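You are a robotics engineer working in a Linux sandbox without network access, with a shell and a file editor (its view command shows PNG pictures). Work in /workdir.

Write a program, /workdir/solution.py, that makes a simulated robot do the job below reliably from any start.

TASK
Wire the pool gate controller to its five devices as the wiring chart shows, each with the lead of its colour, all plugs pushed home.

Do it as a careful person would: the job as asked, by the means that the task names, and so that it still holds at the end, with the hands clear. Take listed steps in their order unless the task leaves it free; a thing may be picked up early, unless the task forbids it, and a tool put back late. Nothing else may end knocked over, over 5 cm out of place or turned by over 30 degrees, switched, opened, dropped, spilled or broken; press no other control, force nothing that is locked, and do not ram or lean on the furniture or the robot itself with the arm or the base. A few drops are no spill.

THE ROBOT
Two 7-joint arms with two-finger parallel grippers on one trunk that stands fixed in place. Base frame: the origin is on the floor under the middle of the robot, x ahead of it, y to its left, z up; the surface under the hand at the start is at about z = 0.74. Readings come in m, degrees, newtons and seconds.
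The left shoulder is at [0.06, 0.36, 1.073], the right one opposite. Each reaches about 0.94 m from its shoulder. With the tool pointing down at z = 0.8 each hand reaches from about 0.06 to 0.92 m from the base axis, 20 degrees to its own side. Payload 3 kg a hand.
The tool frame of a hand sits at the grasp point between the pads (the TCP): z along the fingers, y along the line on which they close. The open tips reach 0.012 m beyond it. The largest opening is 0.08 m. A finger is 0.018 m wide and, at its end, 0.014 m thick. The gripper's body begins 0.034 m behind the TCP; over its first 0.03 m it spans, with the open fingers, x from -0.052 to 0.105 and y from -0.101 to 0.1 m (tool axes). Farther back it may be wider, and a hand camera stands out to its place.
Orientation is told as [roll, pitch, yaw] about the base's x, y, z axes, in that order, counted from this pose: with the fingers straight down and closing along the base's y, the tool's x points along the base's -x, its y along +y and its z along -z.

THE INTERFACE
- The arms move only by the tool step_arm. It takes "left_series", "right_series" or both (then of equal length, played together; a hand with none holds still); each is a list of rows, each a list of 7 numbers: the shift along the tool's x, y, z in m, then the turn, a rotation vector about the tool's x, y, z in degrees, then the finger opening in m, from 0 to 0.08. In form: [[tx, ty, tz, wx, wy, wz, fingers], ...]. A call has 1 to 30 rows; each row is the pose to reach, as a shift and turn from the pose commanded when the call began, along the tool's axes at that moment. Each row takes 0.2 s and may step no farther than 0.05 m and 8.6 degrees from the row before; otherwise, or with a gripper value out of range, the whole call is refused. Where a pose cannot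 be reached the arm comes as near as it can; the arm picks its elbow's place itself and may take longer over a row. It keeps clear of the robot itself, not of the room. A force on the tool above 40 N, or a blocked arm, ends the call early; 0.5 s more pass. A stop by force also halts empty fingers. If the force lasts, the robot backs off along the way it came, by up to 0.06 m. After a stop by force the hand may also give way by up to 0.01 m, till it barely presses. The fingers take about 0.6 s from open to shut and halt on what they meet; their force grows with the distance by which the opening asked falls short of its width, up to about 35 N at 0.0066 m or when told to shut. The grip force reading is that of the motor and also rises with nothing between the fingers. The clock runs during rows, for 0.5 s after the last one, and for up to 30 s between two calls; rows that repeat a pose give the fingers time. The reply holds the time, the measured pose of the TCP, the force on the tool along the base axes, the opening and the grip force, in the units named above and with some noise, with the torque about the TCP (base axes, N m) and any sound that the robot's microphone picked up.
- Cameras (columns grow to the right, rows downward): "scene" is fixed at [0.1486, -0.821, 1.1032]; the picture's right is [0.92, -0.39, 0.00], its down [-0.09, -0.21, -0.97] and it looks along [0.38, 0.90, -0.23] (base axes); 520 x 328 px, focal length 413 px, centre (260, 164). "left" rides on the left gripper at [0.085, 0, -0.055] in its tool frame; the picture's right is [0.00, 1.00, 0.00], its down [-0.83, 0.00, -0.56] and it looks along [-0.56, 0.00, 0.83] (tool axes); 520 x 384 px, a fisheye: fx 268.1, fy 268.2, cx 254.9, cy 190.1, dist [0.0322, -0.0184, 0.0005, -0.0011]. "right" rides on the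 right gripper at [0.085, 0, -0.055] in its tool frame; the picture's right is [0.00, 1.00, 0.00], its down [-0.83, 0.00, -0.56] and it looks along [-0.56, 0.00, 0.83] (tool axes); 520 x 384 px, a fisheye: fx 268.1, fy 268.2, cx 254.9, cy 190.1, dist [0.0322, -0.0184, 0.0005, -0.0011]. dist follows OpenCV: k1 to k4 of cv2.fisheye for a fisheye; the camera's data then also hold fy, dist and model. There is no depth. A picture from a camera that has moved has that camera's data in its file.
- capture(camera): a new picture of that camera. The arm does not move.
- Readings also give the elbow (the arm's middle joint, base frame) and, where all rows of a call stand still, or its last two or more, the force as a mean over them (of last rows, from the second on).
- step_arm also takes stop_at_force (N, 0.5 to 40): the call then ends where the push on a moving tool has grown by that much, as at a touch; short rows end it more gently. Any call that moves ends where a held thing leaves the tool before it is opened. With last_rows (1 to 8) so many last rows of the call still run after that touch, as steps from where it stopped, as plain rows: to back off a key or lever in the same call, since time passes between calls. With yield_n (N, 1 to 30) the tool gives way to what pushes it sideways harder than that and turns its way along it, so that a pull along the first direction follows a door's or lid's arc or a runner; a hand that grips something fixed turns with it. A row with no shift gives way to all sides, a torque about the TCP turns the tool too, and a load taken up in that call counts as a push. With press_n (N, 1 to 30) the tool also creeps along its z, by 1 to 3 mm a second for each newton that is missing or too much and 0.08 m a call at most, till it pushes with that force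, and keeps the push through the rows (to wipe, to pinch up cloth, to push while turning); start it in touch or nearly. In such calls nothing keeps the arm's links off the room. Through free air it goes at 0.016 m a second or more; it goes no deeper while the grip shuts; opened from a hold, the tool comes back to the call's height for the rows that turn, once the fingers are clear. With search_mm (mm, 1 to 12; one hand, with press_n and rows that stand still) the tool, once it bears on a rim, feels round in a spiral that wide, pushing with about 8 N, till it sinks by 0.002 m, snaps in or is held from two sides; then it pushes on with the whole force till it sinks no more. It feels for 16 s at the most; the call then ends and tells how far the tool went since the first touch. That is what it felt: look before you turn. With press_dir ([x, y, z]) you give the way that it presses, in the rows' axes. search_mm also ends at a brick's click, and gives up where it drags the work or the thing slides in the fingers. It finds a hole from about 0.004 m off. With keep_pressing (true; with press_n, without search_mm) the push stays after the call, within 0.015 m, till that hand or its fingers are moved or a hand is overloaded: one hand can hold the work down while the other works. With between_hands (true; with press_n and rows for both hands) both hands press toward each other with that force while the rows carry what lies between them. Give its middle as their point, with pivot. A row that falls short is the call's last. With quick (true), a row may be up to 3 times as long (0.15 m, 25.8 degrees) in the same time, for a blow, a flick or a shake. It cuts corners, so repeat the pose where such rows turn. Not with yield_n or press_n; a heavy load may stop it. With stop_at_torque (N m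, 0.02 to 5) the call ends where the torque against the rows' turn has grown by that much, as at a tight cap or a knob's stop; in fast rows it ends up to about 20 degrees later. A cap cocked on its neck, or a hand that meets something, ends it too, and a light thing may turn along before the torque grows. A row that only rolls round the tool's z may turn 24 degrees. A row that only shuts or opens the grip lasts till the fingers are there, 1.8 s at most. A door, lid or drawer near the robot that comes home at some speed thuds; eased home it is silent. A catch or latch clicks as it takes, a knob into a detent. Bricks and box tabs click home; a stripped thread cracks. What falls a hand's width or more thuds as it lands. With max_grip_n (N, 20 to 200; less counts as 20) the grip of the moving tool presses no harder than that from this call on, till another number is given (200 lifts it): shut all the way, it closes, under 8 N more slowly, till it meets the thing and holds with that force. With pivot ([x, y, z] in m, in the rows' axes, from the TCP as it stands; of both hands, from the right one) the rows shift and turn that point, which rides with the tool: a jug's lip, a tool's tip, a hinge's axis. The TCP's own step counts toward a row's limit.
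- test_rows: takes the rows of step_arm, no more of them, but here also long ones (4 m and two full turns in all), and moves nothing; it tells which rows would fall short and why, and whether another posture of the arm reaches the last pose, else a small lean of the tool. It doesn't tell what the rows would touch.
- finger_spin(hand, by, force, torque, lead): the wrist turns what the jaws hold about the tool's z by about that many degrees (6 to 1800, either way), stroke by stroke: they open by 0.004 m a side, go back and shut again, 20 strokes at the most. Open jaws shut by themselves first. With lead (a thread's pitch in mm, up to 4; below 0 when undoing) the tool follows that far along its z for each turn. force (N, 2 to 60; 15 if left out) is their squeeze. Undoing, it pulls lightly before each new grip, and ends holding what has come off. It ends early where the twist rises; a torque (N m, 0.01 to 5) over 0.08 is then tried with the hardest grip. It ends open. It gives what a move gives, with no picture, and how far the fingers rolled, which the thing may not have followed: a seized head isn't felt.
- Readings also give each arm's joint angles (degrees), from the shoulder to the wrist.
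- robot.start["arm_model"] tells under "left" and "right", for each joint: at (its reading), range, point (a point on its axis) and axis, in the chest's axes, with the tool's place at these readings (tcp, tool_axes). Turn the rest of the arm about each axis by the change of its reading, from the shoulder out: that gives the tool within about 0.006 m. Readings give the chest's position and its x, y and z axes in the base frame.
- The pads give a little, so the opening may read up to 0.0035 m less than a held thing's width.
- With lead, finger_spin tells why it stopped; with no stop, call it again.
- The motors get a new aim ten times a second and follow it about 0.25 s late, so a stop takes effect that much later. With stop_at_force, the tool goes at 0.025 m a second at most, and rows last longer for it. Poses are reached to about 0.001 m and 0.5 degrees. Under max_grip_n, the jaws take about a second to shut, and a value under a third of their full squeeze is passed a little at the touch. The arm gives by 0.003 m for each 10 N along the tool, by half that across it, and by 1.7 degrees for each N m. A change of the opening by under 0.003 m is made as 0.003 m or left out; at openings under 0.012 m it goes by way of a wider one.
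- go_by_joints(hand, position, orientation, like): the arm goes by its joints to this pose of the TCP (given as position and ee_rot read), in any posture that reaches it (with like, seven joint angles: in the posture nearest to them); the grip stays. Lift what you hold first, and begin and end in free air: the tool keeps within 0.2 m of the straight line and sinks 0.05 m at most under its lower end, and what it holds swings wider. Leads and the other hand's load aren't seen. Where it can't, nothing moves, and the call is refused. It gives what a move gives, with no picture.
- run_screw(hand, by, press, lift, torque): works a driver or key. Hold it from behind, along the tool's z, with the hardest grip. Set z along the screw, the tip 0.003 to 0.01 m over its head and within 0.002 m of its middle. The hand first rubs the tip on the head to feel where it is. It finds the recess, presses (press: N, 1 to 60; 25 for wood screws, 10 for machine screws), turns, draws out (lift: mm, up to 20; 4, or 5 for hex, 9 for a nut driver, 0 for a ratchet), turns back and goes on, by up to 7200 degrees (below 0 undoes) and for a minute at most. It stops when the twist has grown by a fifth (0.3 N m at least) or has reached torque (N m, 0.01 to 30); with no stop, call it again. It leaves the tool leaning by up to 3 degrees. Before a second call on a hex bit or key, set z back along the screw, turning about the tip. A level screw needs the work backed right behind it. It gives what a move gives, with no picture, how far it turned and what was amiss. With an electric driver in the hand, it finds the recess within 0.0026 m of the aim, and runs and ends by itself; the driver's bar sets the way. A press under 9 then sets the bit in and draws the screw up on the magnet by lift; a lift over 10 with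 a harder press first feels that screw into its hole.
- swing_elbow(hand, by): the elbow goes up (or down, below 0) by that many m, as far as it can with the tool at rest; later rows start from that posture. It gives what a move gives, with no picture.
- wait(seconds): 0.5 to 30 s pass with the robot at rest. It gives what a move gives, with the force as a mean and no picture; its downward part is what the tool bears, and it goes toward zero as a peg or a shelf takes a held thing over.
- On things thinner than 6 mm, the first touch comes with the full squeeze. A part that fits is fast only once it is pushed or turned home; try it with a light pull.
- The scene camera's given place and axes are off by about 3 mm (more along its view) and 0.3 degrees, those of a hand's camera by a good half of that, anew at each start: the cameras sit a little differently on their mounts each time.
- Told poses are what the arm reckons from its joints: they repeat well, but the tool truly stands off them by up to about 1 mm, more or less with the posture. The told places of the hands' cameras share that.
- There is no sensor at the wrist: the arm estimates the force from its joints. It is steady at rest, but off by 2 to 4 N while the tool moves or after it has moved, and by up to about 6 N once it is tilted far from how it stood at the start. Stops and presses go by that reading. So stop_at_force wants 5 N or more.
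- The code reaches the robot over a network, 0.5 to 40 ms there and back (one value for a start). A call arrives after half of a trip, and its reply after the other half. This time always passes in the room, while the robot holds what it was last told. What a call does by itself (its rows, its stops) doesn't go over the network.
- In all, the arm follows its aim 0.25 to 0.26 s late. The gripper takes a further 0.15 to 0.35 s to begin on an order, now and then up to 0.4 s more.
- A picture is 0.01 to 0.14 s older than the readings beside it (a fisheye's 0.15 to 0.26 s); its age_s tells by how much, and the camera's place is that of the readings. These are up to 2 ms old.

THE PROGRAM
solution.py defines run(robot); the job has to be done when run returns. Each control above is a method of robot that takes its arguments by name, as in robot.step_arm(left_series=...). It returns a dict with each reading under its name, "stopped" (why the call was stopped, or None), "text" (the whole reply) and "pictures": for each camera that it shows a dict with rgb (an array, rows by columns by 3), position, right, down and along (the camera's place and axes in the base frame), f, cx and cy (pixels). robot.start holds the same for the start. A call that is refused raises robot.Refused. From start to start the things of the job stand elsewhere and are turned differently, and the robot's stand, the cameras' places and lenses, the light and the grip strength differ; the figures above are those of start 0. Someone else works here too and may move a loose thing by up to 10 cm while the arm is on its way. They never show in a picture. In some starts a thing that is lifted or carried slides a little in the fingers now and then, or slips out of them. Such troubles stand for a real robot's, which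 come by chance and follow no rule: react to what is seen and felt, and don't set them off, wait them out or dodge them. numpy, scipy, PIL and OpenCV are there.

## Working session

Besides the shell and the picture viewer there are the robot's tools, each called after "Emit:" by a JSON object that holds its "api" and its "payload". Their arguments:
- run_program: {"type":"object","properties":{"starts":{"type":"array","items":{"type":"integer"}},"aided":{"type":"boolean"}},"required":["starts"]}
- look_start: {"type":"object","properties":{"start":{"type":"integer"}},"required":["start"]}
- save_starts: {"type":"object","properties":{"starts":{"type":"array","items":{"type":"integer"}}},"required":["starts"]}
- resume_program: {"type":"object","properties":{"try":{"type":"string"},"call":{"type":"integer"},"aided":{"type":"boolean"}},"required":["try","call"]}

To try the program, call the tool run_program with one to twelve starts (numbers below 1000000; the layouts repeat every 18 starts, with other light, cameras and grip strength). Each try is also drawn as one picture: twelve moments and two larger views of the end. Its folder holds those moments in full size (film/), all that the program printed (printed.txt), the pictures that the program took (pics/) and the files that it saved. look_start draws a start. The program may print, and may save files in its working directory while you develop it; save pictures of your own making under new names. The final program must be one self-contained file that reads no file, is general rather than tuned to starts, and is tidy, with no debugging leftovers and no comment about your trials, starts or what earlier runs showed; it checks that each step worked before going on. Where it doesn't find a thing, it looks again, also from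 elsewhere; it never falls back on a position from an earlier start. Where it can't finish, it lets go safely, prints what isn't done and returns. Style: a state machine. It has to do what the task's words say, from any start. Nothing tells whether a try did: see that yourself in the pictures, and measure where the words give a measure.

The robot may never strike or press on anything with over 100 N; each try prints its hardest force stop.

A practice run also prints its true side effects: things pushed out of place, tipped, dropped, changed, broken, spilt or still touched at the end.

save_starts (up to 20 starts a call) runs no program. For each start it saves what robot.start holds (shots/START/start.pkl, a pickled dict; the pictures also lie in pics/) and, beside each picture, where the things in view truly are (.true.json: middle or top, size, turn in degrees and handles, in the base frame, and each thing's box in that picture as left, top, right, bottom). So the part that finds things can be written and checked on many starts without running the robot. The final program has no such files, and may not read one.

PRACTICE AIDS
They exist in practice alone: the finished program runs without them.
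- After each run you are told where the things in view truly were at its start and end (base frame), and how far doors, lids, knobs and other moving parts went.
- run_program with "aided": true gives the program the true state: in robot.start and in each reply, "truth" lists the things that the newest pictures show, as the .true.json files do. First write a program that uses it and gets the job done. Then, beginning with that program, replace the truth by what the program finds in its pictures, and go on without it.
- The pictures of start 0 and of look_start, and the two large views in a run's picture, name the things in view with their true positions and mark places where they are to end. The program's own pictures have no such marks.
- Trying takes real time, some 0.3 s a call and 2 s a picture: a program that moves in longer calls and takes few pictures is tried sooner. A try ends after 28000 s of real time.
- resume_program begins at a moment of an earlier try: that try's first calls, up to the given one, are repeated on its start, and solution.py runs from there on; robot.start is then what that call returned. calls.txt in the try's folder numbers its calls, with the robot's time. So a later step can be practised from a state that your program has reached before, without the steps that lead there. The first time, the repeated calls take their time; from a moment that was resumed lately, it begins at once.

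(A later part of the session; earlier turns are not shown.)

```bash
cd /workdir; cat src/f_job.py
```

```text
# ----------------------------------------------------------------- the job

AHEAD = np.array([1.0, 0.0, 0.0])
PARK = 0.35
FREE_HEIGHT = 0.19
GAPS = {"left": 0.152, "right": -0.152}
RAKE_LEAN = 42.0
MEETING_HEIGHT = 0.18
MOST_ACTIONS = 80

# Device ends go before their controller ends, and inner leads before those that will lie over them.
ORDER = ("exit button", "gate strike", "STRIKE", "network box", "NETWORK",
         "EXIT", "card reader", "READER", "power supply", "POWER")

# Upward tilts of the plug, and forces in newtons, with which it is pressed home.
EASINGS = ((0.0, 22), (0.0, 25), (-2.0, 24), (2.5, 24), (-3.0, 27))
ENTERED = 0.0033


def require(done, what):
    if not done:
        raise Trouble(what)


def tip_length(colour):
    return TIPS[CHART[colour][2]][2]


def apart(*colours):
    """Whether two leads belong to stretches of the panel that do not overlap."""
    one, other = sorted(sorted(SOCKETS[name][0] for name in CHART[colour][:2]) for colour in colours)
    return one[1] < other[0]


def seated_plug(name, out=0.0):
    """The plug as it stands in a socket, or `out` short of home."""
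    return Plug(SOCKETS[name][1], socket_place(name) - (BODY_HALF[0] + out) * AHEAD, np.eye(3))


def working_place(plug, rise=0.009):
    return plug.points([-GRIP_BACK, 0.0, rise])


def plug_in_jaws(colour):
    """A plug in the tool's axes, as a working hold has it."""
    return Plug(colour, -working_place(Plug(colour, np.zeros(3), np.eye(3))) @ WORK_FACING, WORK_FACING.T)


class Job:
    """The state machine.  Each state does one step, checks it and returns the next state."""

    def __init__(self, robot):
        self.robot = robot
        self.arms = {hand: Arm(robot, hand) for hand in HANDS}
        self.arm = self.arms["left"]
        # For each socket with a plug in it: the gap seen once the plug had snapped home, or None until then.
        self.seated = {}
        self.tries, self.failed, self.phantoms = collections.Counter(), [], []
        self.servers, self.pictures, self.scene = {}, [], None
        self.hold, self.purpose, self.socket, self.held = None, None, None, None
        self.actions = self.blanks = self.close_looks = self.pushes = self.turns = 0

    def run(self):
        state = self.locate
        while state:
            try:
                state = self.step(state)
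            except (Trouble, self.robot.Refused) as trouble:
                print(f"{state.__name__}: {trouble}")
                state = self.finish if state == self.recover or not self.servers else self.recover

    def step(self, state):
        return state()

    def other(self):
        return self.arms["right" if self.arm.hand == "left" else "left"]

    def undone(self):
        return [name for name in SOCKETS if self.seated.get(name) is None]

    # -- looking

    def locate(self):
        """Find the panel, then measure it and the cameras' mounts from close by."""
        for x, y, lean in ((0.42, 0.26, 8), (0.38, 0.18, 14), (0.42, 0.34, 2)):
            for arm in self.arms.values():
                arm.glide((np.array([x, y * arm.side, 1.07]), camera_behind(lean, 0)))
            panel, score = find_panel([arm.look() for arm in self.arms.values()])
            if score > 0.4:
                break
        require(score > 0.4, "the pictures do not show the panel")
        for arm in self.arms.values():
            arm.settle(arm.mount, panel)
            arm.swing(*outlook(PARK * arm.side))
        views = []
        for further in (0.0, 0.03):
            for arm in self.arms.values():
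                for eye, facing in (([-0.19, 0.05, 0.22], camera_behind(0, 0)),
                                    ([-0.14, 0.17, 0.25], camera_ahead(34, 70 * arm.side)),
                                    ([-0.19, 0.30, 0.22], camera_behind(0, 0))):
                    arm.swing(*camera_at((np.array(eye) + [0.0, further, 0.0]) * [1, arm.side, 1], facing))
                    views.append(arm.look())
                arm.swing(*outlook(PARK * arm.side))
            panel, mounts, sightings = calibrate(views, panel, 0.0003)
            if sightings >= 14:
                break
        require(sightings >= 8, "the pictures do not show the sockets")
        for arm in self.arms.values():
            arm.settle(mounts[arm.hand], panel)
        for name in SOCKETS:
            self.servers[name] = [arm for arm in self.arms.values() if all(
                arm.reaches(working_place(seated_plug(name, out)), WORK_FACING) for out in (-0.01, 0.06))]
        return self.survey

    def survey(self):
        """Look over the table; where a plug is not seen or cannot be taken, look again from elsewhere."""
        if self.actions > MOST_ACTIONS or self.blanks > 3:
            return self.finish
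        if any("pop" in arm.heard for arm in self.arms.values()) or not self.undone():
            return self.inspect
        self.pictures = self.look_from(self.other(), [PARK]) + self.look_from(self.arm, [0.0, PARK])
        self.scene = Scene(self.pictures, self.seated, self.phantoms)
        if self.scene.doubtful or self.blanks:
            for arm in self.arms.values():
                self.pictures += self.look_from(arm, [y - 0.03 * self.blanks for y in (0.12, 0.26, 0.48)], 0.22)
            self.scene = Scene(self.pictures, self.seated, self.phantoms)
        self.close_looks = 0
        return self.choose

    def look_from(self, arm, places, height=0.27):
        pictures = []
        self.rise(arm)
        for y in places:
            arm.swing(*outlook(y * arm.side, height))
            pictures.append(Picture(arm.look()))
        if places[-1] != PARK:
            arm.swing(*outlook(PARK * arm.side))
        return pictures

    def gap_at(self, name):
        """Look down on a socket: how far its plug is from home, or None if it has none."""
        self.arm = able_arm(self.servers[name], working_place(seated_plug(name)), WORK_FACING) or self.servers[name][0]
        readings = []
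        for aside in (0.0, 0.025, -0.025):
            self.approach(working_place(seated_plug(name, 0.055)) + [0.0, aside, 0.04], WORK_FACING, 0.05)
            picture = Picture(self.arm.look())
            plug, support = fit_plug([picture], seated_plug(name, 0.002), np.array([5, 1, 0.1, 0.1, 0.3, 2]),
                                     (0.008, 0.003, 0.001))
            if colour_share(picture, plug) > 0.4:
                readings.append((support, -plug.points(BODY_HALF * AHEAD)[0]))
                if support > 0.5:
                    break
        return max(readings)[1] if readings else None

    def inspect(self):
        """See that every plug which was pushed home still is; if one is missing, look at the other sockets too."""
        for name in sorted(SOCKETS if self.blanks else self.seated, key=lambda name: -SOCKETS[name][0]):
            gap = self.gap_at(name)
            if gap is None:
                self.seated.pop(name, None)
            elif self.seated.get(name) is None or gap > self.seated[name] + 0.001:
                self.seated[name] = None
        for arm in self.arms.values():
            arm.heard.clear()
        return self.survey if self.undone() else self.finish

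    # -- choosing

    def choose(self):
        """First bring out the plugs that lie too near the panel, then plug in the easiest."""
        self.actions += 1
        scene, options = self.scene, []
        stuck = [plug for plug in scene.plugs if plug.seen and not is_free(
            plug, scene.relief, self.servers[plug.socket] if self.tries["move", plug.socket] < 3 else None)]
        for plug in scene.plugs:
            wait = 0.0 if plug in stuck else self.order_cost(plug) + 6.0 * bool(stuck) + 6.0 * (not plug.seen)
            hold = plug.seen and self.best_hold(scene, plug, "plug in", self.servers[plug.socket])
            if hold:
                options.append((wait + hold.cost + 3.0 * self.bars(plug), "plug in", hold))
            if not hold or hold.cost > 1.0 or not is_free(plug, Relief(SOCKETS), self.servers[plug.socket]):
                hold = self.best_hold(scene, plug, "move", self.arms.values())
                if hold:
                    options.append((wait + hold.cost + 1.2 * (not stuck) + 2 * (plug.place[0] + 0.25), "move", hold))
        options = [(cost + 0.6 * self.tries[purpose, hold.plug.socket], purpose, hold) for cost, purpose, hold in options]
        for hand, y in GAPS.items():
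            if any(plug.place[1] * y > 0 for plug in stuck) and all(
                    abs(SOCKETS[name][0] - y) > 0.115 for name in self.seated):
                in_mouth = any(np.linalg.norm(plug.place - [-0.01, y, 0.0]) < 0.04 for plug in scene.plugs)
                options.append((2.4 + 0.8 * self.tries["rake", hand] + 1.5 * in_mouth, "rake", hand))
        options += [(2.0 * self.tries["reseat", name], "reseat", name) for name in self.undone() if name in self.seated]
        self.blanks = 0 if options else self.blanks + 1
        if not options:
            self.phantoms.clear()
            return self.inspect if self.blanks == 2 else self.survey
        _, self.purpose, choice = min(options, key=lambda option: option[0])
        if self.purpose == "rake":
            self.arm = self.arms[choice]
            return self.rake
        self.socket = choice if self.purpose == "reseat" else choice.plug.socket
        self.tries[self.purpose, self.socket] += 1
        self.pushes = self.turns = 0
        if self.purpose == "reseat":
            return self.reseat
        self.hold, self.arm = choice, choice.arm
        return self.take

    def order_cost(self, plug):
        """Cost of taking a plug before its turn."""
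        before = [SOCKETS[name][1] for name in ORDER[:ORDER.index(plug.socket)] if name not in self.seated]
        return (0.1 * len(before) + 2.5 * (plug.colour in before)
                + 2.5 * any(apart(plug.colour, colour) for colour in before))

    def bars(self, plug):
        """Whether a plug, once in its socket, would keep the hand from another."""
        after = Relief([*self.seated, plug.socket])
        return any(is_free(other, self.scene.relief) and not is_free(other, after) for other in self.scene.plugs
                   if other is not plug and other.seen)

    def best_hold(self, scene, plug, purpose, arms, near=None):
        def failed_before(hold):
            return sum((np.linalg.norm(hold.place - other.place) < 0.015) * (hold.plug.colour == other.plug.colour)
                       * (0.5 + 0.7 * (abs(wrap(hold.yaw - other.yaw)) < 12 and hold.gap == other.gap))
                       for other in self.failed)

        holds = working_holds(plug) if purpose == "plug in" else moving_holds(plug)
        if near:
            holds = [hold for hold in holds
                     if np.linalg.norm(hold.place - near.place) < 0.04 and abs(wrap(hold.yaw - near.yaw)) < 45]
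        return scene.best_hold(holds, arms, failed_before)

    # -- moving about

    def rise(self, arm):
        """Bring a hand up over the housings and away from the board."""
        if arm.place[2] < FREE_HEIGHT - 0.06:
            top = np.r_[min(arm.place[0], -0.09), arm.place[1], FREE_HEIGHT]
            arm.glide((np.r_[arm.place[:2], max(arm.place[2], 0.09)], arm.facing), (top, arm.facing),
                      stride=0.025, opening=0.06)

    def make_room(self, *poses):
        """Park the other hand clear of the poses that this one is to take."""
        other = self.other()
        furthest = max(other.side * (place - back * facing[:, 2])[1] for place, facing in poses for back in (0.0, 0.25))
        place, facing = outlook(other.side * max(PARK, furthest + 0.28))
        if other.side * (place - other.place)[1] > 0.01 or other.place[2] < place[2] - 0.02:
            self.rise(other)
            other.swing(place, facing)

    def approach(self, place, facing, opening, joints=None, **options):
        """Come to a pose, from above unless the hand already faces that way at that height."""
        arm = self.arm
        self.make_room((place, facing))
        if np.linalg.norm(turn_between(arm.facing, facing)) > 5 or abs(arm.place[2] - place[2]) > 0.01:
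            self.rise(arm)
            joints = arm.posture(place, facing) if joints is None else joints
            for x, z in ((min(place[0], -0.09), FREE_HEIGHT), (-0.12, FREE_HEIGHT), (min(place[0], -0.12), 0.14)):
                over = np.array([x, place[1], z]), facing
                if arm.follow([over], joints) is not None:
                    break
            require(arm.swing(*over, arm.follow([over], joints)), "no way over the place")
        require(arm.glide((place, facing), opening=opening, **options), "no way down to the place")

    def tow(self, *poses):
        """Move with a lead in the jaws.  After each snag it may be pulled a little harder."""
        done = self.arm.tow(poses, min(7 + 4 * self.tries["snag", self.socket], 19))
        self.tries["snag", self.socket] += not done
        return done

    # -- freeing plugs

    def rake(self):
        """Reach behind the leads in a gap between the housings and draw them out."""
        arm, facing = self.arm, camera_ahead(RAKE_LEAN, 0)
        depth = min(0.085 + 0.035 * self.tries["rake", arm.hand], 0.19)
        self.tries["rake", arm.hand] += 1
        inside = np.array([-0.001, GAPS[arm.hand], tcp_height(RAKE_LEAN, 0.001)])
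        mouth = inside + 0.003 * UP
        self.approach(mouth - 0.1 * facing[:, 2], facing, 0.0)
        require(arm.glide((mouth - 0.025 * facing[:, 2], facing), hold=2), "no way into the gap")
        arm.glide((mouth, facing), (inside, facing), stride=0.005, stop_at_force=8)
        arm.glide((np.r_[-0.02, inside[1], arm.place[2]], facing), (inside - depth * AHEAD, facing), stride=0.015)
        arm.shift([0.004, 0.0, 0.03])
        return self.survey

    def take(self):
        """Look at the plug from close above and settle on a hold."""
        arm, planned, plug = self.arm, self.hold, self.hold.plug
        self.failed.append(planned)
        self.make_room((planned.place, planned.facing), (socket_place(self.socket), WORK_FACING))
        self.approach(planned.place + HOVER * UP, planned.facing, 0.06,
                      arm.posture(planned.place, planned.facing, planned.onward()), stop_at_force=14)
        close = Picture(arm.look())
        self.pictures.append(close)
        self.close_looks += 1
        self.scene = Scene(self.pictures, self.seated, self.phantoms)
        if planned.reach < SHORT_REACH:
            fitted, support = fit_plug([close], plug, np.array([4, 4, 0.3, 0.5, 0.5, 8]), (0.008, 0.003, 0.001))
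            if support + colour_share(close, fitted) > 0.8:
                plug = fitted
            else:
                self.phantoms.append(plug)
                require(not planned.on_body, "the plug is not where it seemed to be")
        self.failed.pop()
        self.scene.adopt(plug, self.socket)
        self.hold = self.best_hold(self.scene, plug, self.purpose, [arm], planned)
        if not self.hold:
            self.failed.append(planned)
        elif self.hold.cost < planned.cost + 1.2 or self.close_looks > 1:
            return self.grasp
        return self.survey if self.close_looks > 1 else self.choose

    def grasp(self):
        """Close the jaws on the plug or on its cable."""
        arm, hold = self.arm, self.hold
        self.failed.append(hold)
        require(arm.glide((hold.place + HOVER * UP, hold.facing), (hold.place + 0.02 * UP, hold.facing),
                          opening=hold.opening, hold=2), "no way down to the plug")
        arm.glide(*[(hold.place + over * UP, hold.facing) for over in (0.003, 0.001, 0.0)],
                  stride=0.005, stop_at_force=9)
        require(arm.place[2] < hold.place[2] + 0.004, "a finger came down on something")
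        width = arm.grip(0.0)
        require(width > (0.008 if hold.on_body else 0.001), "the jaws closed on nothing")
        require(width < (0.017 if hold.on_body else 0.0055), "the jaws closed on more than the lead")
        self.failed.pop()
        if self.purpose == "plug in" and abs(width - 0.0142) < 0.0015:
            return self.carry
        require(self.tow((arm.place + LAY_RISE * UP, arm.facing)), "the lead did not come up")
        return self.lay if hold.reach < SHORT_REACH else self.draw

    def draw(self):
        """Pull a cable, held far from its plug, so that the plug comes away from the panel."""
        arm, (end, _) = self.arm, self.scene.draw_end(self.hold)
        self.make_room((end, arm.facing))
        self.tow((np.r_[min(arm.place[0], -0.1), arm.place[1:]], arm.facing), (end, arm.facing))
        return self.put_down

    def lay(self):
        """Bring the held plug to a free spot on the table: the more often it has been moved, the nearer its socket."""
        urge = 1.0 + 3.0 * max(self.tries["move", self.socket] - 1, 0)
        route = self.scene.lay_route(self.hold, self.servers[self.socket], urge)
        require(route, "no free spot for the plug")
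        self.make_room(*route)
        require(self.tow(*route[:-1]), "the lead did not come along")
        return self.put_down

    def put_down(self):
        arm = self.arm
        arm.glide((np.r_[arm.place[:2], self.hold.place[2] + 0.002], arm.facing), stride=0.005, stop_at_force=8)
        arm.grip(0.026 if self.hold.on_body else 0.016)
        arm.shift(0.05 * UP, stride=0.02)
        return self.survey

    # -- plugging in

    def carry(self):
        """Lift the plug and turn it to the panel."""
        arm, hold = self.arm, self.hold
        lying = Plug(hold.plug.colour, np.r_[(hold.place + GRIP_BACK * heading(hold.yaw))[:2], BODY_HALF[2]],
                     turn("z", hold.yaw))
        self.note_held(lying)
        out_from_under = hold.place - 0.045 * heading(hold.yaw) + 0.002 * UP, hold.facing
        if hold.plug.covered[STATIONS > 0].max() > 0.3 and self.scene.relief.admits(*out_from_under, 0.015):
            self.tow(out_from_under)
        x, y, _ = arm.place
        require(self.tow((np.array([x, y, CARRY_HEIGHT]), hold.facing),
                         (np.array([min(x, CARRY_X), y, CARRY_HEIGHT]), hold.facing),
                         carrying(np.clip(SOCKETS[self.socket][0], y - 0.08, y + 0.08))), "the plug did not come along")
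        return self.stretch

    def stretch(self):
        """Draw the lead's loose end out from among the other leads and up to its port."""
        arm, colour = self.arm, self.held.colour
        port, y = CHART[colour][0], SOCKETS[self.socket][0]
        side = np.sign(y - PORTS[port])
        beyond = any((PORTS[port] - plug.place[1]) * side > 0.03 for plug in self.scene.plugs if plug.socket == port)
        if beyond and any(apart(colour, SOCKETS[name][1]) for name in self.seated):
            ends = [np.array([x, PORTS[port] + side * far, 0.21])
                    for far in (0.54, 0.5, 0.46, 0.42, 0.37) for x in (-0.22, -0.17, CARRY_X)]
            end = next((end for end in ends if arm.reaches(end, WORK_FACING)), arm.place)
            arm.tow([carrying(y), (end, WORK_FACING)], 7)
        require(self.tow(carrying(y)), "the plug did not come along")
        return self.aim

    def tool_pose(self, out):
        """Pose of the hand that has the held plug's body `out` from the face, in line with its socket."""
        facing = self.held.axes.T
        return seated_plug(self.socket, out).place - facing @ self.held.place, facing

    def in_hand(self):
        """The held plug, where the hand now has it."""
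        return Plug(self.held.colour, self.arm.place + self.arm.facing @ self.held.place,
                    self.arm.facing @ self.held.axes)

    def note_held(self, plug):
        arm = self.arm
        self.held = Plug(plug.colour, (plug.place - arm.place) @ arm.facing, arm.facing.T @ plug.axes)

    def aim(self):
        """See how the plug sits in the jaws."""
        arm, colour = self.arm, self.held.colour
        require(self.tow(self.tool_pose(tip_length(colour) + 0.02)), "no way to the socket")
        picture = Picture(arm.look())
        require(arm.read("grip_width") > 0.008, "the plug has slipped out")
        guess = self.in_hand()
        plug = fit_facets(picture, guess, np.array([4, 1, 2.5, 0.01, 0.5, 1]))
        if plug is None or cover_along(picture, plug)[STATIONS > 0.004].mean() > 0.1:
            return self.withdraw
        # Height is the least sure measure in a view from above: at first, only what exceeds its scatter counts.
        if not self.pushes:
            plug.place[2] -= np.clip(plug.place[2] - guess.place[2], -0.003, 0.0007)
        self.note_held(plug)
        if CHART[colour][2] == "flat" and not tip_is_level(picture, plug):
            return self.turn_over
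        return self.push

    def tip_is_in(self, depth):
        """Whether the hand stands as if the held tip were that deep in its socket."""
        beyond, *aside = self.arm.place - self.tool_pose(tip_length(self.held.colour) - depth)[0]
        return beyond > 0 and np.hypot(*aside) < 0.0065

    def push(self):
        """Bring the tip into the socket under a light push; feel for the hole if it meets the rim."""
        arm, length = self.arm, tip_length(self.held.colour)
        self.pushes += 1
        arm.heard.discard("snap")
        arm.glide(self.tool_pose(length + 0.012), self.tool_pose(length + 0.002), stride=0.005, stop_at_force=10)
        arm.press(AHEAD, 12, hold=9)
        if not self.tip_is_in(ENTERED):
            arm.press(AHEAD, 12, search_mm=6)
        return self.ease if self.tip_is_in(0.001) or "snap" in arm.heard else self.back_off

    def ease(self):
        """Press the plug until it snaps home, rocking it a little and giving way to side forces."""
        arm, give = self.arm, np.zeros(3)
        tip = self.held.points([BODY_HALF[0] + 0.005, 0.0, 0.0])
        for tilt, force in EASINGS:
            facing = turn("y", -tilt) @ self.held.axes.T
            arm.press(AHEAD, force, (arm.place + (arm.facing - facing) @ tip + give, facing))
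            if "snap" in arm.heard:
                arm.press(AHEAD, 24)
                return self.release
            give = np.clip((arm.force() - 2 * UP) * [0.0, 0.00012, 0.00012], -0.0015, 0.0015)
        # A plug that had only crept out goes home without a snap; at every other try it is drawn out altogether.
        stays = self.tip_is_in(ENTERED) if self.pushes else self.tries["reseat", self.socket] % 2
        return self.release if stays else self.back_off

    def back_off(self):
        """Draw the tip away from the face, to aim again or to take the plug afresh."""
        arm = self.arm
        arm.shift(-0.025 * AHEAD, stride=0.005)
        arm.heard.discard("snap")
        if arm.read("grip_width") < 0.008:
            return self.release
        return self.aim if self.pushes < 2 else self.withdraw

    def release(self):
        """Let go, and see that the plug stays home."""
        arm, name = self.arm, self.socket
        arm.grip(0.026)
        arm.glide((arm.place + [-0.012, 0.0, 0.03], arm.facing),
                  (working_place(seated_plug(name, 0.055)) + 0.04 * UP, WORK_FACING), stride=0.02)
        gap = self.gap_at(name)
        if gap is not None:
            home = gap < 0.0018 if "snap" in arm.heard else gap < 0.001 and self.purpose == "reseat"
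            self.seated[name] = gap if home else None
        return self.survey

    def reseat(self):
        """Take a plug that stands in its socket, to press it again."""
        name = self.socket
        gap = self.gap_at(name)
        if gap is None:
            del self.seated[name]
            return self.survey
        arm, plug = self.arm, seated_plug(name, gap)
        arm.glide((working_place(plug) + [-0.012, 0.0, 0.03], WORK_FACING), opening=0.035, hold=2)
        arm.glide((working_place(plug), WORK_FACING), stride=0.005, stop_at_force=9)
        require(arm.place[2] < working_place(plug)[2] + 0.005, "a finger came down on something")
        require(arm.grip(0.0) > 0.008, "the jaws closed on nothing")
        del self.seated[name]
        self.note_held(plug)
        plug.socket, plug.cable = name, []
        self.hold = working_holds(plug)[0]
        self.hold.arm = arm
        arm.heard.discard("snap")
        return self.ease

    def withdraw(self):
        """Back away from the socket, to lay the plug down and take it afresh."""
        arm = self.arm
        self.tow((np.r_[-0.08, arm.place[1:]], arm.facing), (np.array([CARRY_X, arm.place[1], 0.06]), WORK_FACING))
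        return self.lay

    def meeting(self):
        """Poses in which this hand can offer the held tip and the other take it, with the other's joint angles."""
        arm, helper = self.arm, self.other()
        tip = self.held.points([BODY_HALF[0] + tip_length(self.held.colour) + 0.001, 0.0, 0.0])
        for y, yaw in itertools.product(sorted(np.arange(-0.24, 0.25, 0.06), key=lambda y: abs(y - arm.place[1] / 3)),
                                        (-60 * arm.side, -45 * arm.side)):
            offer = np.array([-0.19, y, MEETING_HEIGHT]), camera_ahead(WORK_LEAN, yaw)
            take = offer[0] + offer[1] @ tip, camera_ahead(89, yaw + 180)
            if (self.scene.slack_to(self.held, offer[0] - 0.04 * heading(yaw), 0.04) > 0
                    and arm.reaches(*offer, [carrying(y)])):
                ready = take[0] + 0.1 * heading(yaw), take[1]
                joints = helper.posture(*ready, [take, (take[0], take[1] @ turn("z", 90 * helper.side))])
                if joints is not None:
                    return offer, ready, take, joints
        return None

    def turn_over(self):
        """A flat tip stands on edge: the other hand takes it and gives it a quarter turn between the open jaws."""
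        arm, helper, meeting = self.arm, self.other(), self.meeting()
        self.turns += 1
        if meeting is None or self.turns > 2:
            return self.withdraw
        offer, ready, take, joints = meeting
        self.make_room(offer)
        way = [carrying(arm.place[1]), carrying(offer[0][1])]
        require(self.tow(*way, offer), "the plug did not come along")
        require(helper.swing(*ready, joints) and helper.glide(opening=0.034, hold=2)
                and helper.glide(take, stride=0.015), "no way to the plug's tip")
        if 0.005 < helper.grip(0.0) < 0.011:
            arm.grip(0.036)
            helper.glide((take[0], take[1] @ turn("z", 90 * helper.side)))
            arm.grip(0.0)
            self.held = plug_in_jaws(self.held.colour)
        helper.grip(0.034)
        helper.glide((ready[0], helper.facing), stride=0.02)
        helper.swing(*outlook(PARK * helper.side))
        self.make_room(*way)
        require(arm.read("grip_width") > 0.008 and self.tow(*way[::-1]), "the plug did not come along")
        return self.aim

    # -- ending

    def recover(self):
        """Set down whatever is held, let go and start again from a survey."""
        arm, helper = self.arm, self.other()
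        self.actions += 1
        if helper.opening == 0:
            helper.grip(0.034)
        if arm.opening == 0 and arm.read("grip_width") > 0.001 and arm.place[2] > 0.03:
            arm.tow([(np.r_[min(arm.place[0], -0.125), arm.place[1:]], arm.facing)], 10)
            arm.glide((np.r_[arm.place[:2], 0.024], arm.facing), stride=0.005, stop_at_force=8)
        arm.grip(max(arm.opening, min(0.08, arm.read("grip_width") + 0.012)))
        arm.shift(0.04 * UP, stride=0.02)
        return self.survey

    def finish(self):
        """Take the hands clear and say how far the job got."""
        for arm in self.arms.values() if self.servers else ():
            self.rise(arm)
            arm.swing(*outlook(PARK * arm.side))
        undone = [f"{SOCKETS[name][1]} lead at {name}" for name in self.undone()]
        print("Not plugged in: " + ", ".join(undone) if undone else "All ten plugs are home.")


def run(robot):
    Job(robot).run()
```

```bash
cd /workdir; cat src/e_plan.py; cat dev.py dev2.py
```

```text
# --------------------------------------------------------- choosing a hold

WORK_LEAN = 35.0
WORK_FACING = camera_ahead(WORK_LEAN, 0)
GRIP_BACK = 0.008
SHORT_REACH = 0.085
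LEAD_SPAN = 0.46
LAY_RISE = 0.035
HOVER = 0.07
CARRY_X, CARRY_HEIGHT = -0.115, 0.095
SURE_MERIT, LEAST_MERIT = 1.7, 1.3


def block(low, high):
    """Points that fill a box given in mm."""
    return grid_of(*(np.linspace(a, b, (b - a) // 13 + 2) for a, b in zip(low, high))).reshape(-1, 3) / 1000


# The hand in the tool's axes: body, motor, camera and wrist, and one finger from its pad outwards.
HAND_POINTS = np.vstack([block((-21, -101, -100), (21, 101, -34)), block((-52, -16, -85), (-21, 16, -46)),
                         block((21, -16, -85), (105, 16, -62)), block((78, -16, -85), (105, 16, -49))]
                        + [[radius * heading(yaw) - back * UP for yaw in range(0, 360, 15)]
                           for back, radius in ((0.11, 0.09), (0.15, 0.09), (0.2, 0.07), (0.26, 0.07))])
FINGER_POINTS = np.array([[x, y * thickness, z] for x in (-9, 0, 9) for y in (0, 0.5, 1) for z, thickness in
                          ((12, 14), (4, 14), (-4, 15), (-12, 18), (-23, 23), (-34, 26))]) / 1000


@functools.lru_cache(maxsize=None)
def finger_points(opening):
    finger = FINGER_POINTS + [0.0, opening / 2, 0.0]
    return np.vstack([finger, finger * [1, -1, 1]])


def tcp_height(lean, gap):
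    """Height of the TCP at which the fingertips are `gap` over the table."""
    return gap + 0.012 * np.cos(np.radians(lean)) + 0.009 * np.sin(np.radians(lean))


def carrying(y):
    """The hand's pose as it carries a plug along the panel."""
    return np.array([CARRY_X, y, CARRY_HEIGHT]), WORK_FACING


class Relief:
    """Heights of the fixed things and the seated plugs, widened by a margin."""

    PITCH = 0.002
    X, Y = np.arange(-0.1, 0.08, PITCH), np.arange(-0.46, 0.46, PITCH)

    def __init__(self, seated, margin=0.005):
        self.height = np.zeros((len(self.X), len(self.Y)))
        for low, high in fixed_boxes(seated):
            inside = np.outer((self.X > low[0] - margin) & (self.X < high[0] + margin),
                              (self.Y > low[1] - margin) & (self.Y < high[1] + margin))
            self.height = np.maximum(self.height, inside * (high[2] + margin))

    def admits(self, place, facing, opening):
        """Whether the hand can come straight down to a pose."""
        points = np.vstack([HAND_POINTS, finger_points(opening)]) @ facing.T + place
        cells = np.round((points[:, :2] - [self.X[0], self.Y[0]]) / self.PITCH).astype(int)
        return (points[:, 2] > self.height[tuple(np.clip(cells, 0, np.subtract(self.height.shape, 1)).T)]).all()


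class Hold:
    """A way to take a lead, `reach` behind the middle of a plug's body.

    The jaws come down turned by `skew` from the lead, which lines up with
    them as they shut; with a skew near 180 the plug points back under the hand.
    """

    def __init__(self, plug, point, along, reach, skew, lean, gap, opening, cost):
        self.plug, self.reach, self.lean, self.gap, self.opening, self.cost = plug, reach, lean, gap, opening, cost
        self.yaw, self.backwards = round(wrap(along + skew)), abs(skew) > 90
        self.place, self.facing = np.r_[point[:2], tcp_height(lean, gap)], camera_ahead(lean, self.yaw)
        self.on_body = reach < BODY_HALF[0]
        self.arm, self.to_socket = None, False

    def onward(self):
        """Poses to which the arm has to get from this hold."""
        return [(self.place + HOVER * UP, self.facing)] + [carrying(self.place[1])] * self.to_socket

    def laying(self, place, yaw):
        """The hand's pose when the plug it holds lies at a place."""
        return (np.r_[(place - self.reach * heading(yaw))[:2], self.place[2]],
                camera_ahead(self.lean, yaw + 180 * self.backwards))


def opening_for(width, span, skew, play):
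    """Opening that passes a thing lying askew between jaws which come down `span` along it."""
    slant = np.radians(min(abs(skew), abs(180 - abs(skew))))
    return round(width / np.cos(slant) + span * np.tan(slant) + 2 * play, 3)


def body_holds(plug, reaches, leans, ways):
    return [Hold(plug, plug.points([-reach, 0, 0]), plug.yaw, reach, way + skew, lean, gap,
                 opening_for(0.015, 0.024, skew, play), abs(skew) / 40 + way / 400 + abs(lean - WORK_LEAN) / 100
                 + 30 * gap + 30 * (0.0065 - play) + 15 * abs(reach - GRIP_BACK))
            for reach, lean, way, skew, gap, play in itertools.product(
                reaches, leans, ways, (0, -8, 8, -16, 16), (0.0015, 0.006), (0.0065, 0.0035))]


def working_holds(plug):
    """Holds from which a plug can be pushed into its socket."""
    holds = body_holds(plug, [GRIP_BACK], [WORK_LEAN], [0])
    for hold in holds:
        hold.to_socket = True
    return holds


def moving_holds(plug):
    """Holds, on the body or the cable, by which a plug can be brought elsewhere."""
    holds = body_holds(plug, [GRIP_BACK, -0.004], [WORK_LEAN, 15.0], [0, 180])
    run = np.cumsum(np.linalg.norm(np.diff([plug.place, *plug.cable], axis=0)[:, :2], axis=1))
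    for k in range(2, len(plug.cable) - 2, 2):
        along = bearing(plug.cable[k - 2] - plug.cable[k + 2])
        cost = 0.2 + 4 * run[k] + 0.8 * (run[k] > SHORT_REACH)
        holds += [Hold(plug, plug.cable[k], along, run[k], way + skew, lean, 0.0008,
                       opening_for(0.0045, 0.008, skew, 0.005), cost + abs(skew) / 150 + way / 300)
                  for lean, way, skew in itertools.product((WORK_LEAN, 42.0), (0, 180), (0, -20, 20, -40, 40, -55, 55))]
    return [hold for hold in holds if plug.seen or hold.reach >= SHORT_REACH]


def off_band(x):
    """Distance from the strip of the table on which a plug is easy to take."""
    return np.maximum(np.abs(x + 0.17) - 0.04, 0)


class Scene:
    """The loose plugs that some pictures show, and the ways to take and lay them."""

    def __init__(self, pictures, seated, phantoms):
        self.plan, self.relief, self.plugs = Plan(pictures, seated), Relief(seated), []
        self.seated, self.doubtful = set(seated), []
        for colour, (port, device, _) in CHART.items():
            sockets = [name for name in (device, port) if name not in seated]
            plugs = self._loose_plugs(colour, len(sockets), phantoms)
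            plugs.sort(key=lambda plug: -plug.place[1] * SOCKETS[device][0])
            if len(plugs) < len(sockets):
                sockets.sort(key=lambda name: sum(abs(SOCKETS[name][0] - plug.place[1]) for plug in plugs))
            for plug, socket in zip(plugs, sockets):
                self.adopt(plug, socket)
        self.any_cable = np.max(list(self.plan.cables.values()), axis=0)
        self.foreign = {colour: np.max([layer for other, layer in self.plan.cables.items() if other != colour], axis=0)
                        for colour in TINTS}
        self.crowding = {colour: cv2.GaussianBlur(layer, (0, 0), 0.012 / Plan.PITCH)
                         for colour, layer in self.foreign.items()}

    def _loose_plugs(self, colour, count, phantoms):
        """The likeliest plugs of a colour; `phantoms` are those that a close look did not bear out."""
        def discount(plug):
            return 0.4 * sum(other.colour == colour and np.linalg.norm(other.place - plug.place) < 0.02
                             for other in phantoms)

        found = sorted(((merit - discount(plug), plug) for merit, plug in self.plan.find_plugs(colour, count)),
                       key=lambda pair: -pair[0])[:count]
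        if sum(merit > SURE_MERIT for merit, _ in found) < count:
            self.doubtful.append(colour)
        plugs = [plug for merit, plug in found if merit > LEAST_MERIT]
        if len(plugs) < count:
            for stand_in in filter(None, [self.plan.find_exit(colour)] + [plug for _, plug in found[len(plugs):]]):
                stand_in.seen = False
                return plugs + [stand_in]
        return plugs

    def adopt(self, plug, socket):
        """Enter a plug as the one for a socket, in place of an earlier sighting."""
        plug.socket, plug.cable = socket, self.plan.trace_cable(plug)
        plug.covered = sum((cover_along(picture, plug) for picture in self.plan.witnesses(plug.place, 1)), 0 * STATIONS)
        self.plugs = [plug] + [other for other in self.plugs
                               if other.colour != plug.colour or np.linalg.norm(other.place - plug.place) > 0.02]

    def _present(self, layer, place, yaw, along, across):
        """How surely, from 0 to 1, a layer shows something in a patch."""
        points = place + np.array([[x, y, 0.0] for x in along for y in across]) @ np.array(
            [heading(yaw), heading(yaw + 90), UP])
        return np.clip(2.5 * self.plan.read(layer, points).max() - 0.5, 0, 1)

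    def clutter(self, hold):
        """Cost of what the fingers would land on or catch."""
        plug, half = hold.plug, hold.opening / 2
        present = functools.partial(self._present, place=hold.place, yaw=hold.yaw, along=(-0.003, 0.0015, 0.006))
        beneath = np.outer([-1, 1], half + np.linspace(0.0, 0.015, 6)).ravel()
        cables = max(present(self.foreign[plug.colour] if hold.on_body else self.any_cable, across=beneath),
                     present(self.foreign[plug.colour], across=np.linspace(-half, half, 9)))
        cost = cables * (0.25 if hold.gap > 0.005 else 2.0)
        if hold.on_body:
            cost += 0.6 * plug.covered.max() + 3.4 * plug.covered[np.abs(STATIONS + hold.reach) < 0.013].max()
        else:
            cost += 3 * (1 - min(present(layers[plug.colour], across=[-0.002, 0.0, 0.002])
                                 for layers in (self.plan.cables, self.plan.grounded)))
        fingers = np.vstack([finger_points(hold.opening), finger_points(0.0)]) @ hold.facing.T + hold.place
        for other in self.plugs:
            if other.seen and np.linalg.norm(other.place - hold.place) < 0.09 and not (other is plug and hold.on_body):
                own = (fingers - other.place) @ other.axes
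                if min(box_distance(own, -BODY_HALF, BODY_HALF).min(),
                       box_distance(own, [-0.027, -0.004, -0.01], [0.026, 0.004, 0.004]).min()) < 0.0025:
                    cost += 4.0
        return cost

    def best_hold(self, holds, arms, extra=lambda hold: 0.0):
        """The cheapest of the holds that one of the arms can take, or None."""
        holds, best = sorted(holds, key=lambda hold: hold.cost), None
        for hold in holds:
            if best and hold.cost >= best.cost:
                break
            if not self.relief.admits(hold.place, hold.facing, hold.opening):
                continue
            hold.cost += self.clutter(hold) + extra(hold)
            if hold.reach >= SHORT_REACH:
                hold.cost += 3 * np.clip(1 - self.draw_end(hold)[1] / 0.04, 0, 1)
            if not best or hold.cost < best.cost:
                hold.arm = able_arm(arms, hold.place, hold.facing, hold.onward())
                best = hold if hold.arm else best
        return best

    def anchors(self, plug):
        """The place at which a plug's lead is plugged in already, if there is one."""
        return [socket_place(name) for name in self.seated if SOCKETS[name][1] == plug.colour]

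    def other_end(self, plug):
        """Where the other end of a plug's lead is, as far as is known."""
        loose = [other.place for other in self.plugs if other.colour == plug.colour and other.socket != plug.socket]
        return [*self.anchors(plug), *loose, plug.place - 0.3 * heading(plug.yaw)][0]

    def slack_to(self, plug, places, reach):
        """Cable to spare if the lead is held at these places, `reach` behind a plug."""
        return LEAD_SPAN - reach - sum(np.linalg.norm(places - anchor, axis=-1) for anchor in self.anchors(plug))

    def draw_end(self, hold):
        """Where to pull a cable that is held far from its plug, and how much that frees the plug."""
        start = hold.plug.place
        ends = grid_of(np.arange(-0.215, -0.1, 0.02), hold.place[1] + np.arange(-0.18, 0.19, 0.02),
                       hold.place[2] + LAY_RISE).reshape(-1, 3)
        pulled = np.maximum(np.linalg.norm(ends - start, axis=1) - hold.reach, 0)
        landings = start + (ends - start) * (pulled / (pulled + hold.reach))[:, None]
        crowding = self.plan.read(self.crowding[hold.plug.colour], [start, *landings])
        gains = (off_band(start[0]) - off_band(landings[:, 0]) + 0.12 * (crowding[0] - crowding[1:])
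                 + 0.7 * np.minimum(pulled, 0.06 if hold.plug.seen else 0.2)
                 - 0.12 * np.linalg.norm(ends - hold.place, axis=1)
                 + np.minimum(self.slack_to(hold.plug, ends, hold.reach), 0) * 3)
        return ends[np.argmax(gains)], gains.max()

    def _spots(self, hold, urge):
        """Places and yaws at which the held plug might be laid, the cheapest first, with their costs."""
        plug, hand, far_end = hold.plug, hold.arm.place, self.other_end(hold.plug)
        others = np.reshape([other.place for other in self.plugs if other.socket != plug.socket], (-1, 3))
        pivot = plug.cable[:50][-1] if len(plug.cable) > 20 else far_end
        spots = []
        for x, y, yaw in itertools.product(np.arange(-0.11, -0.225, -0.015), np.arange(-0.48, 0.49, 0.02),
                                           range(-100, 101, 20)):
            place = np.array([x, y, BODY_HALF[2]])
            rear, held = place - (hold.reach + 0.04) * heading(yaw), place - hold.reach * heading(yaw)
            travel = np.linalg.norm(held - hand)
            if travel > 0.24 or rear[0] < -0.245 or self.slack_to(plug, rear, hold.reach + 0.02) < 0:
                continue
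            trail = np.linspace(rear, pivot, 12)
            crowding = (3 * np.clip(1 - np.linalg.norm(others - place, axis=1) / 0.06, 0, 1).sum()
                        + 0.5 * np.clip(1 - np.linalg.norm(others[:, None] - trail, axis=2).min(1) / 0.03, 0, 1).sum()
                        + self._present(self.foreign[plug.colour], place, yaw,
                                        np.arange(-0.025, 0.026, 0.005), [-0.01, -0.005, 0, 0.005, 0.01]))
            strain = (0.35 * sum((wrap(yaw - bearing(rear - end)) / 90) ** 2 for end in (pivot, far_end))
                      + 3 * abs(np.linalg.norm(held - pivot) - np.linalg.norm(hand - pivot)))
            spots.append((crowding + strain + 4 * travel + 3 * max(0.0, -0.19 - rear[0])
                          + urge * abs(y - SOCKETS[plug.socket][0]), place, yaw))
        return sorted(spots, key=lambda spot: spot[0])

    def lay_route(self, hold, arms, urge):
        """Poses that take the held plug to a free spot where one of the arms can take it.

        `urge` is the cost of each metre between that spot and the plug's socket.
        Failing such a spot they bring it nearer to its socket; failing that too, None.
        """
        plug, arm, crowded = hold.plug, hold.arm, Relief(SOCKETS, 0.012)
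        out = np.r_[min(arm.place[0], -0.11), arm.place[1:]], arm.facing
        spares, joints = [], np.array(arm.read("joint angles"))
        for cost, place, yaw in self._spots(hold, urge):
            end = hold.laying(place, yaw)
            route = [out, (end[0] + LAY_RISE * UP, end[1]), end]
            spin = turn_between(out[1], end[1])
            if (np.linalg.norm(spin) > 110 or not self.relief.admits(*end, hold.opening) or not all(
                    self.relief.admits(out[0] + share * (route[1][0] - out[0]), turn_by(share * spin) @ out[1], 0.015)
                    for share in (0.25, 0.5, 0.75))):
                continue
            ready = working_holds(Plug(plug.colour, place, turn("z", yaw)))[0]
            if (crowded.admits(ready.place, ready.facing, ready.opening)
                    and able_arm(arms, ready.place, ready.facing, ready.onward())
                    and arm.reaches(*end) and arm.follow(route, joints) is not None):
                return route
            spares.append((cost + 10 * abs(place[1] - SOCKETS[plug.socket][0]) + abs(yaw) / 100, route))
        return next((route for _, route in sorted(spares, key=lambda spare: spare[0])
                     if arm.reaches(*route[-1]) and arm.follow(route, joints) is not None), None)


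def able_arm(arms, place, facing, onward=()):
    """The arm that reaches a pose and can go on from it; the one on that side if both do."""
    return next((arm for arm in sorted(arms, key=lambda arm: -arm.side * place[1])
                 if arm.reaches(place, facing, onward)), None)


def is_free(plug, relief, arms=None):
    """Whether the fixed things leave room for a working hold on a plug, by one of `arms` if given."""
    return any(relief.admits(hold.place, hold.facing, hold.opening)
               and (arms is None or able_arm(arms, hold.place, hold.facing, hold.onward()))
               for hold in working_holds(plug)[::4])


# ---- development harness
import pickle, time as _time
class Spy:
    def __init__(s, robot):
        s.r = robot; s.start = robot.start; s.Refused = robot.Refused; s.n = 0; s.log = open('log.txt', 'w'); s.tag = ''; s.last = {k: v for k, v in s.start.items() if k != 'pictures'}
    def cal(s, h):
        a = s.__dict__.get('arms', {}).get(h)
        return dict(cal=(a.mount, (*a.frame.origin, a.frame.yaw))) if a else {}
    def __getattr__(s, name):
        f = getattr(s.r, name)
        def g(**kw):
            t = _time.time()
            try: r = f(**kw)
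            except s.Refused as e:
                print(s.n, name, 'REFUSED', e, file=s.log, flush=True); raise
            s.n += 1
            h = kw.get('hand') or kw.get('camera') or ('left' if 'left_series' in kw else 'right' if 'right_series' in kw else None)
            if name == 'capture':
                pickle.dump(dict(pic=dict(r['pictures'][h]), hand=h, tag=s.tag, **s.cal(h), read=s.last, truth=r.get('truth')), open(f'{s.n:03d}.pkl', 'wb'))
                print(s.n, name, h, f'{_time.time()-t:.1f}s', file=s.log, flush=True)
            elif h and name != 'test_rows':
                extra = [l for l in r['text'].split('\n') if not l.startswith(('left', 'right', 'clock', 'chest'))]
                print(s.n, f"t={r['clock']:.0f}", name[:4], h, r[h+'_position'], r[h+'_ee_rot'], 'F', r[h+'_force'], 'w', r[h+'_grip_width'], np.round(r[h+'_joint angles']).astype(int).tolist(), r['stopped'] or '', extra or '', f'{_time.time()-t:.1f}s', file=s.log, flush=True)
            if name not in ('capture', 'test_rows'): s.last = {k: v for k, v in r.items() if k != 'pictures'}
            return r
        return g
COL=dict(green=(0,160,0),red=(0,0,255),yellow=(0,220,230),orange=(0,130,255),blue=(255,60,0))
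def draw_plan(pl,plugs,sc=1.5,extra=()):
    im=np.full(pl.cables['red'].shape+(3,),255.); im[pl.X>0]=200
    for c in TINTS: a=pl.cables[c][...,None]; im=im*(1-a)+a*np.array(COL[c])
    im=cv2.resize(im[::-1,::-1].astype(np.uint8),None,fx=sc,fy=sc,interpolation=cv2.INTER_CUBIC)
    px=lambda p:(np.c_[(pl.Y[-1]-p[:,1])/pl.PITCH+.5,(pl.X[-1]-p[:,0])/pl.PITCH+.5]*sc-.5).round().astype(np.int32)
    for p in plugs:
        cv2.polylines(im,[px(p.points(np.array([[.013,.0075,0],[.026,0,0],[.013,-.0075,0],[-.013,-.0075,0],[-.013,.0075,0]])))],True,(0,0,0),1)
        if p.cable is not None: cv2.polylines(im,[px(p.cable)],False,(0,0,0),1)
    for e in extra: cv2.polylines(im,[px(np.array(e))],False,(255,0,255),1)
    return im
import traceback
def say(*a):
    print(*a, file=SPY.log, flush=True); print(SPY.n,*a, file=STORY, flush=True)
def hs(h): return f"{h.arm.hand[0] if h.arm else '-'} {h.plug.colour}->{h.plug.socket} at{(h.plug.place[:2]*1000).round().astype(int).tolist()} y{h.plug.yaw:.0f} {'' if h.plug.seen else 'UNSEEN '}reach{h.reach*1000:.0f} hy{h.yaw} l{h.lean:.0f} g{h.gap*1000:.0f} o{h.opening*1000:.0f} c{h.cost:.1f}"
_fit=fit_facets; LAST={}
def fit_facets(picture,guess,*a):
    r=_fit(picture,guess,*a); LAST['fit']=None if r is None else ((r.place-guess.place)*1000).round(1); return r
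class DevJob(Job):
    k=0
    def step(s,state):
        name=state.__name__; n0=SPY.n
        try: nxt=state()
        except (Trouble,s.robot.Refused) as e:
            say('!',name,e); raise
        except Exception:
            say(traceback.format_exc()); raise
        if name=='choose':
            what='BLANK' if s.blanks else 'rake '+s.arm.hand if s.purpose=='rake' else 'RESEAT '+s.socket if s.purpose=='reseat' else s.purpose+' '+hs(s.hold)
            say(f'#{s.k}',what,'doubt' if s.scene.doubtful else '',*s.scene.doubtful)
            ex=[] if s.purpose in('rake','reseat') or s.blanks else [[s.hold.place-heading(s.hold.yaw+90)*(s.hold.opening/2+.014),s.hold.place+heading(s.hold.yaw+90)*(s.hold.opening/2+.014)]]
            cv2.imwrite(f'plan{s.k:02d}.png',draw_plan(s.scene.plan,s.scene.plugs,1.0,ex)); s.k+=1
        if name=='take' and nxt!=s.grasp: say('  replan',s.hold and round(s.hold.cost,1))
        if name=='grasp': say('  took',hs(s.hold)[-38:],'w',s.arm.read('grip_width'))
        if name=='lay': say('  laid',(s.arm.place[:2]*1000).round(),round(np.degrees(np.arctan2(s.arm.facing[1,2],s.arm.facing[0,2]))))
        if name=='aim': say('  aim',LAST['fit'],nxt.__name__)
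        if name=='push': say('  push',((s.arm.place-s.tool_pose(0)[0])*1000).round(1),'search'*(SPY.n-n0>2),'S'*('snap' in s.arm.heard))
        if name=='ease' and SPY.n>n0: say('  ease',SPY.n-n0,'S'*('snap' in s.arm.heard),nxt.__name__)
        if name=='stretch' and SPY.n>n0+2: say('  stretched')
        if name=='draw': say('  drew',(s.arm.place[:2]*1000).round())
        if name in('release','inspect','reseat'): say('  '+name,nxt.__name__,10-len(s.undone()))
        pop=any('pop' in a.heard for a in s.arms.values())
        if pop and not s.pop: say('  POP in',name)
        s.pop=pop
        return nxt
    pop=False
    def tow(s,*p):
        r=Job.tow(s,*p)
        if not r: say('  SNAG',(s.arm.reply['stopped'] or '')[-30:])
        return r
    def gap_at(s,name):
        g=Job.gap_at(s,name); say('    gap',name,None if g is None else round(g*1000,1)); return g
def run(robot):
    global SPY,STORY
    SPY=Spy(robot); STORY=open('story.txt','w'); j=DevJob(SPY); SPY.arms=j.arms
    j.run(); print('actions',j.actions,'calls',SPY.n,'clock',SPY.last['clock'])
```

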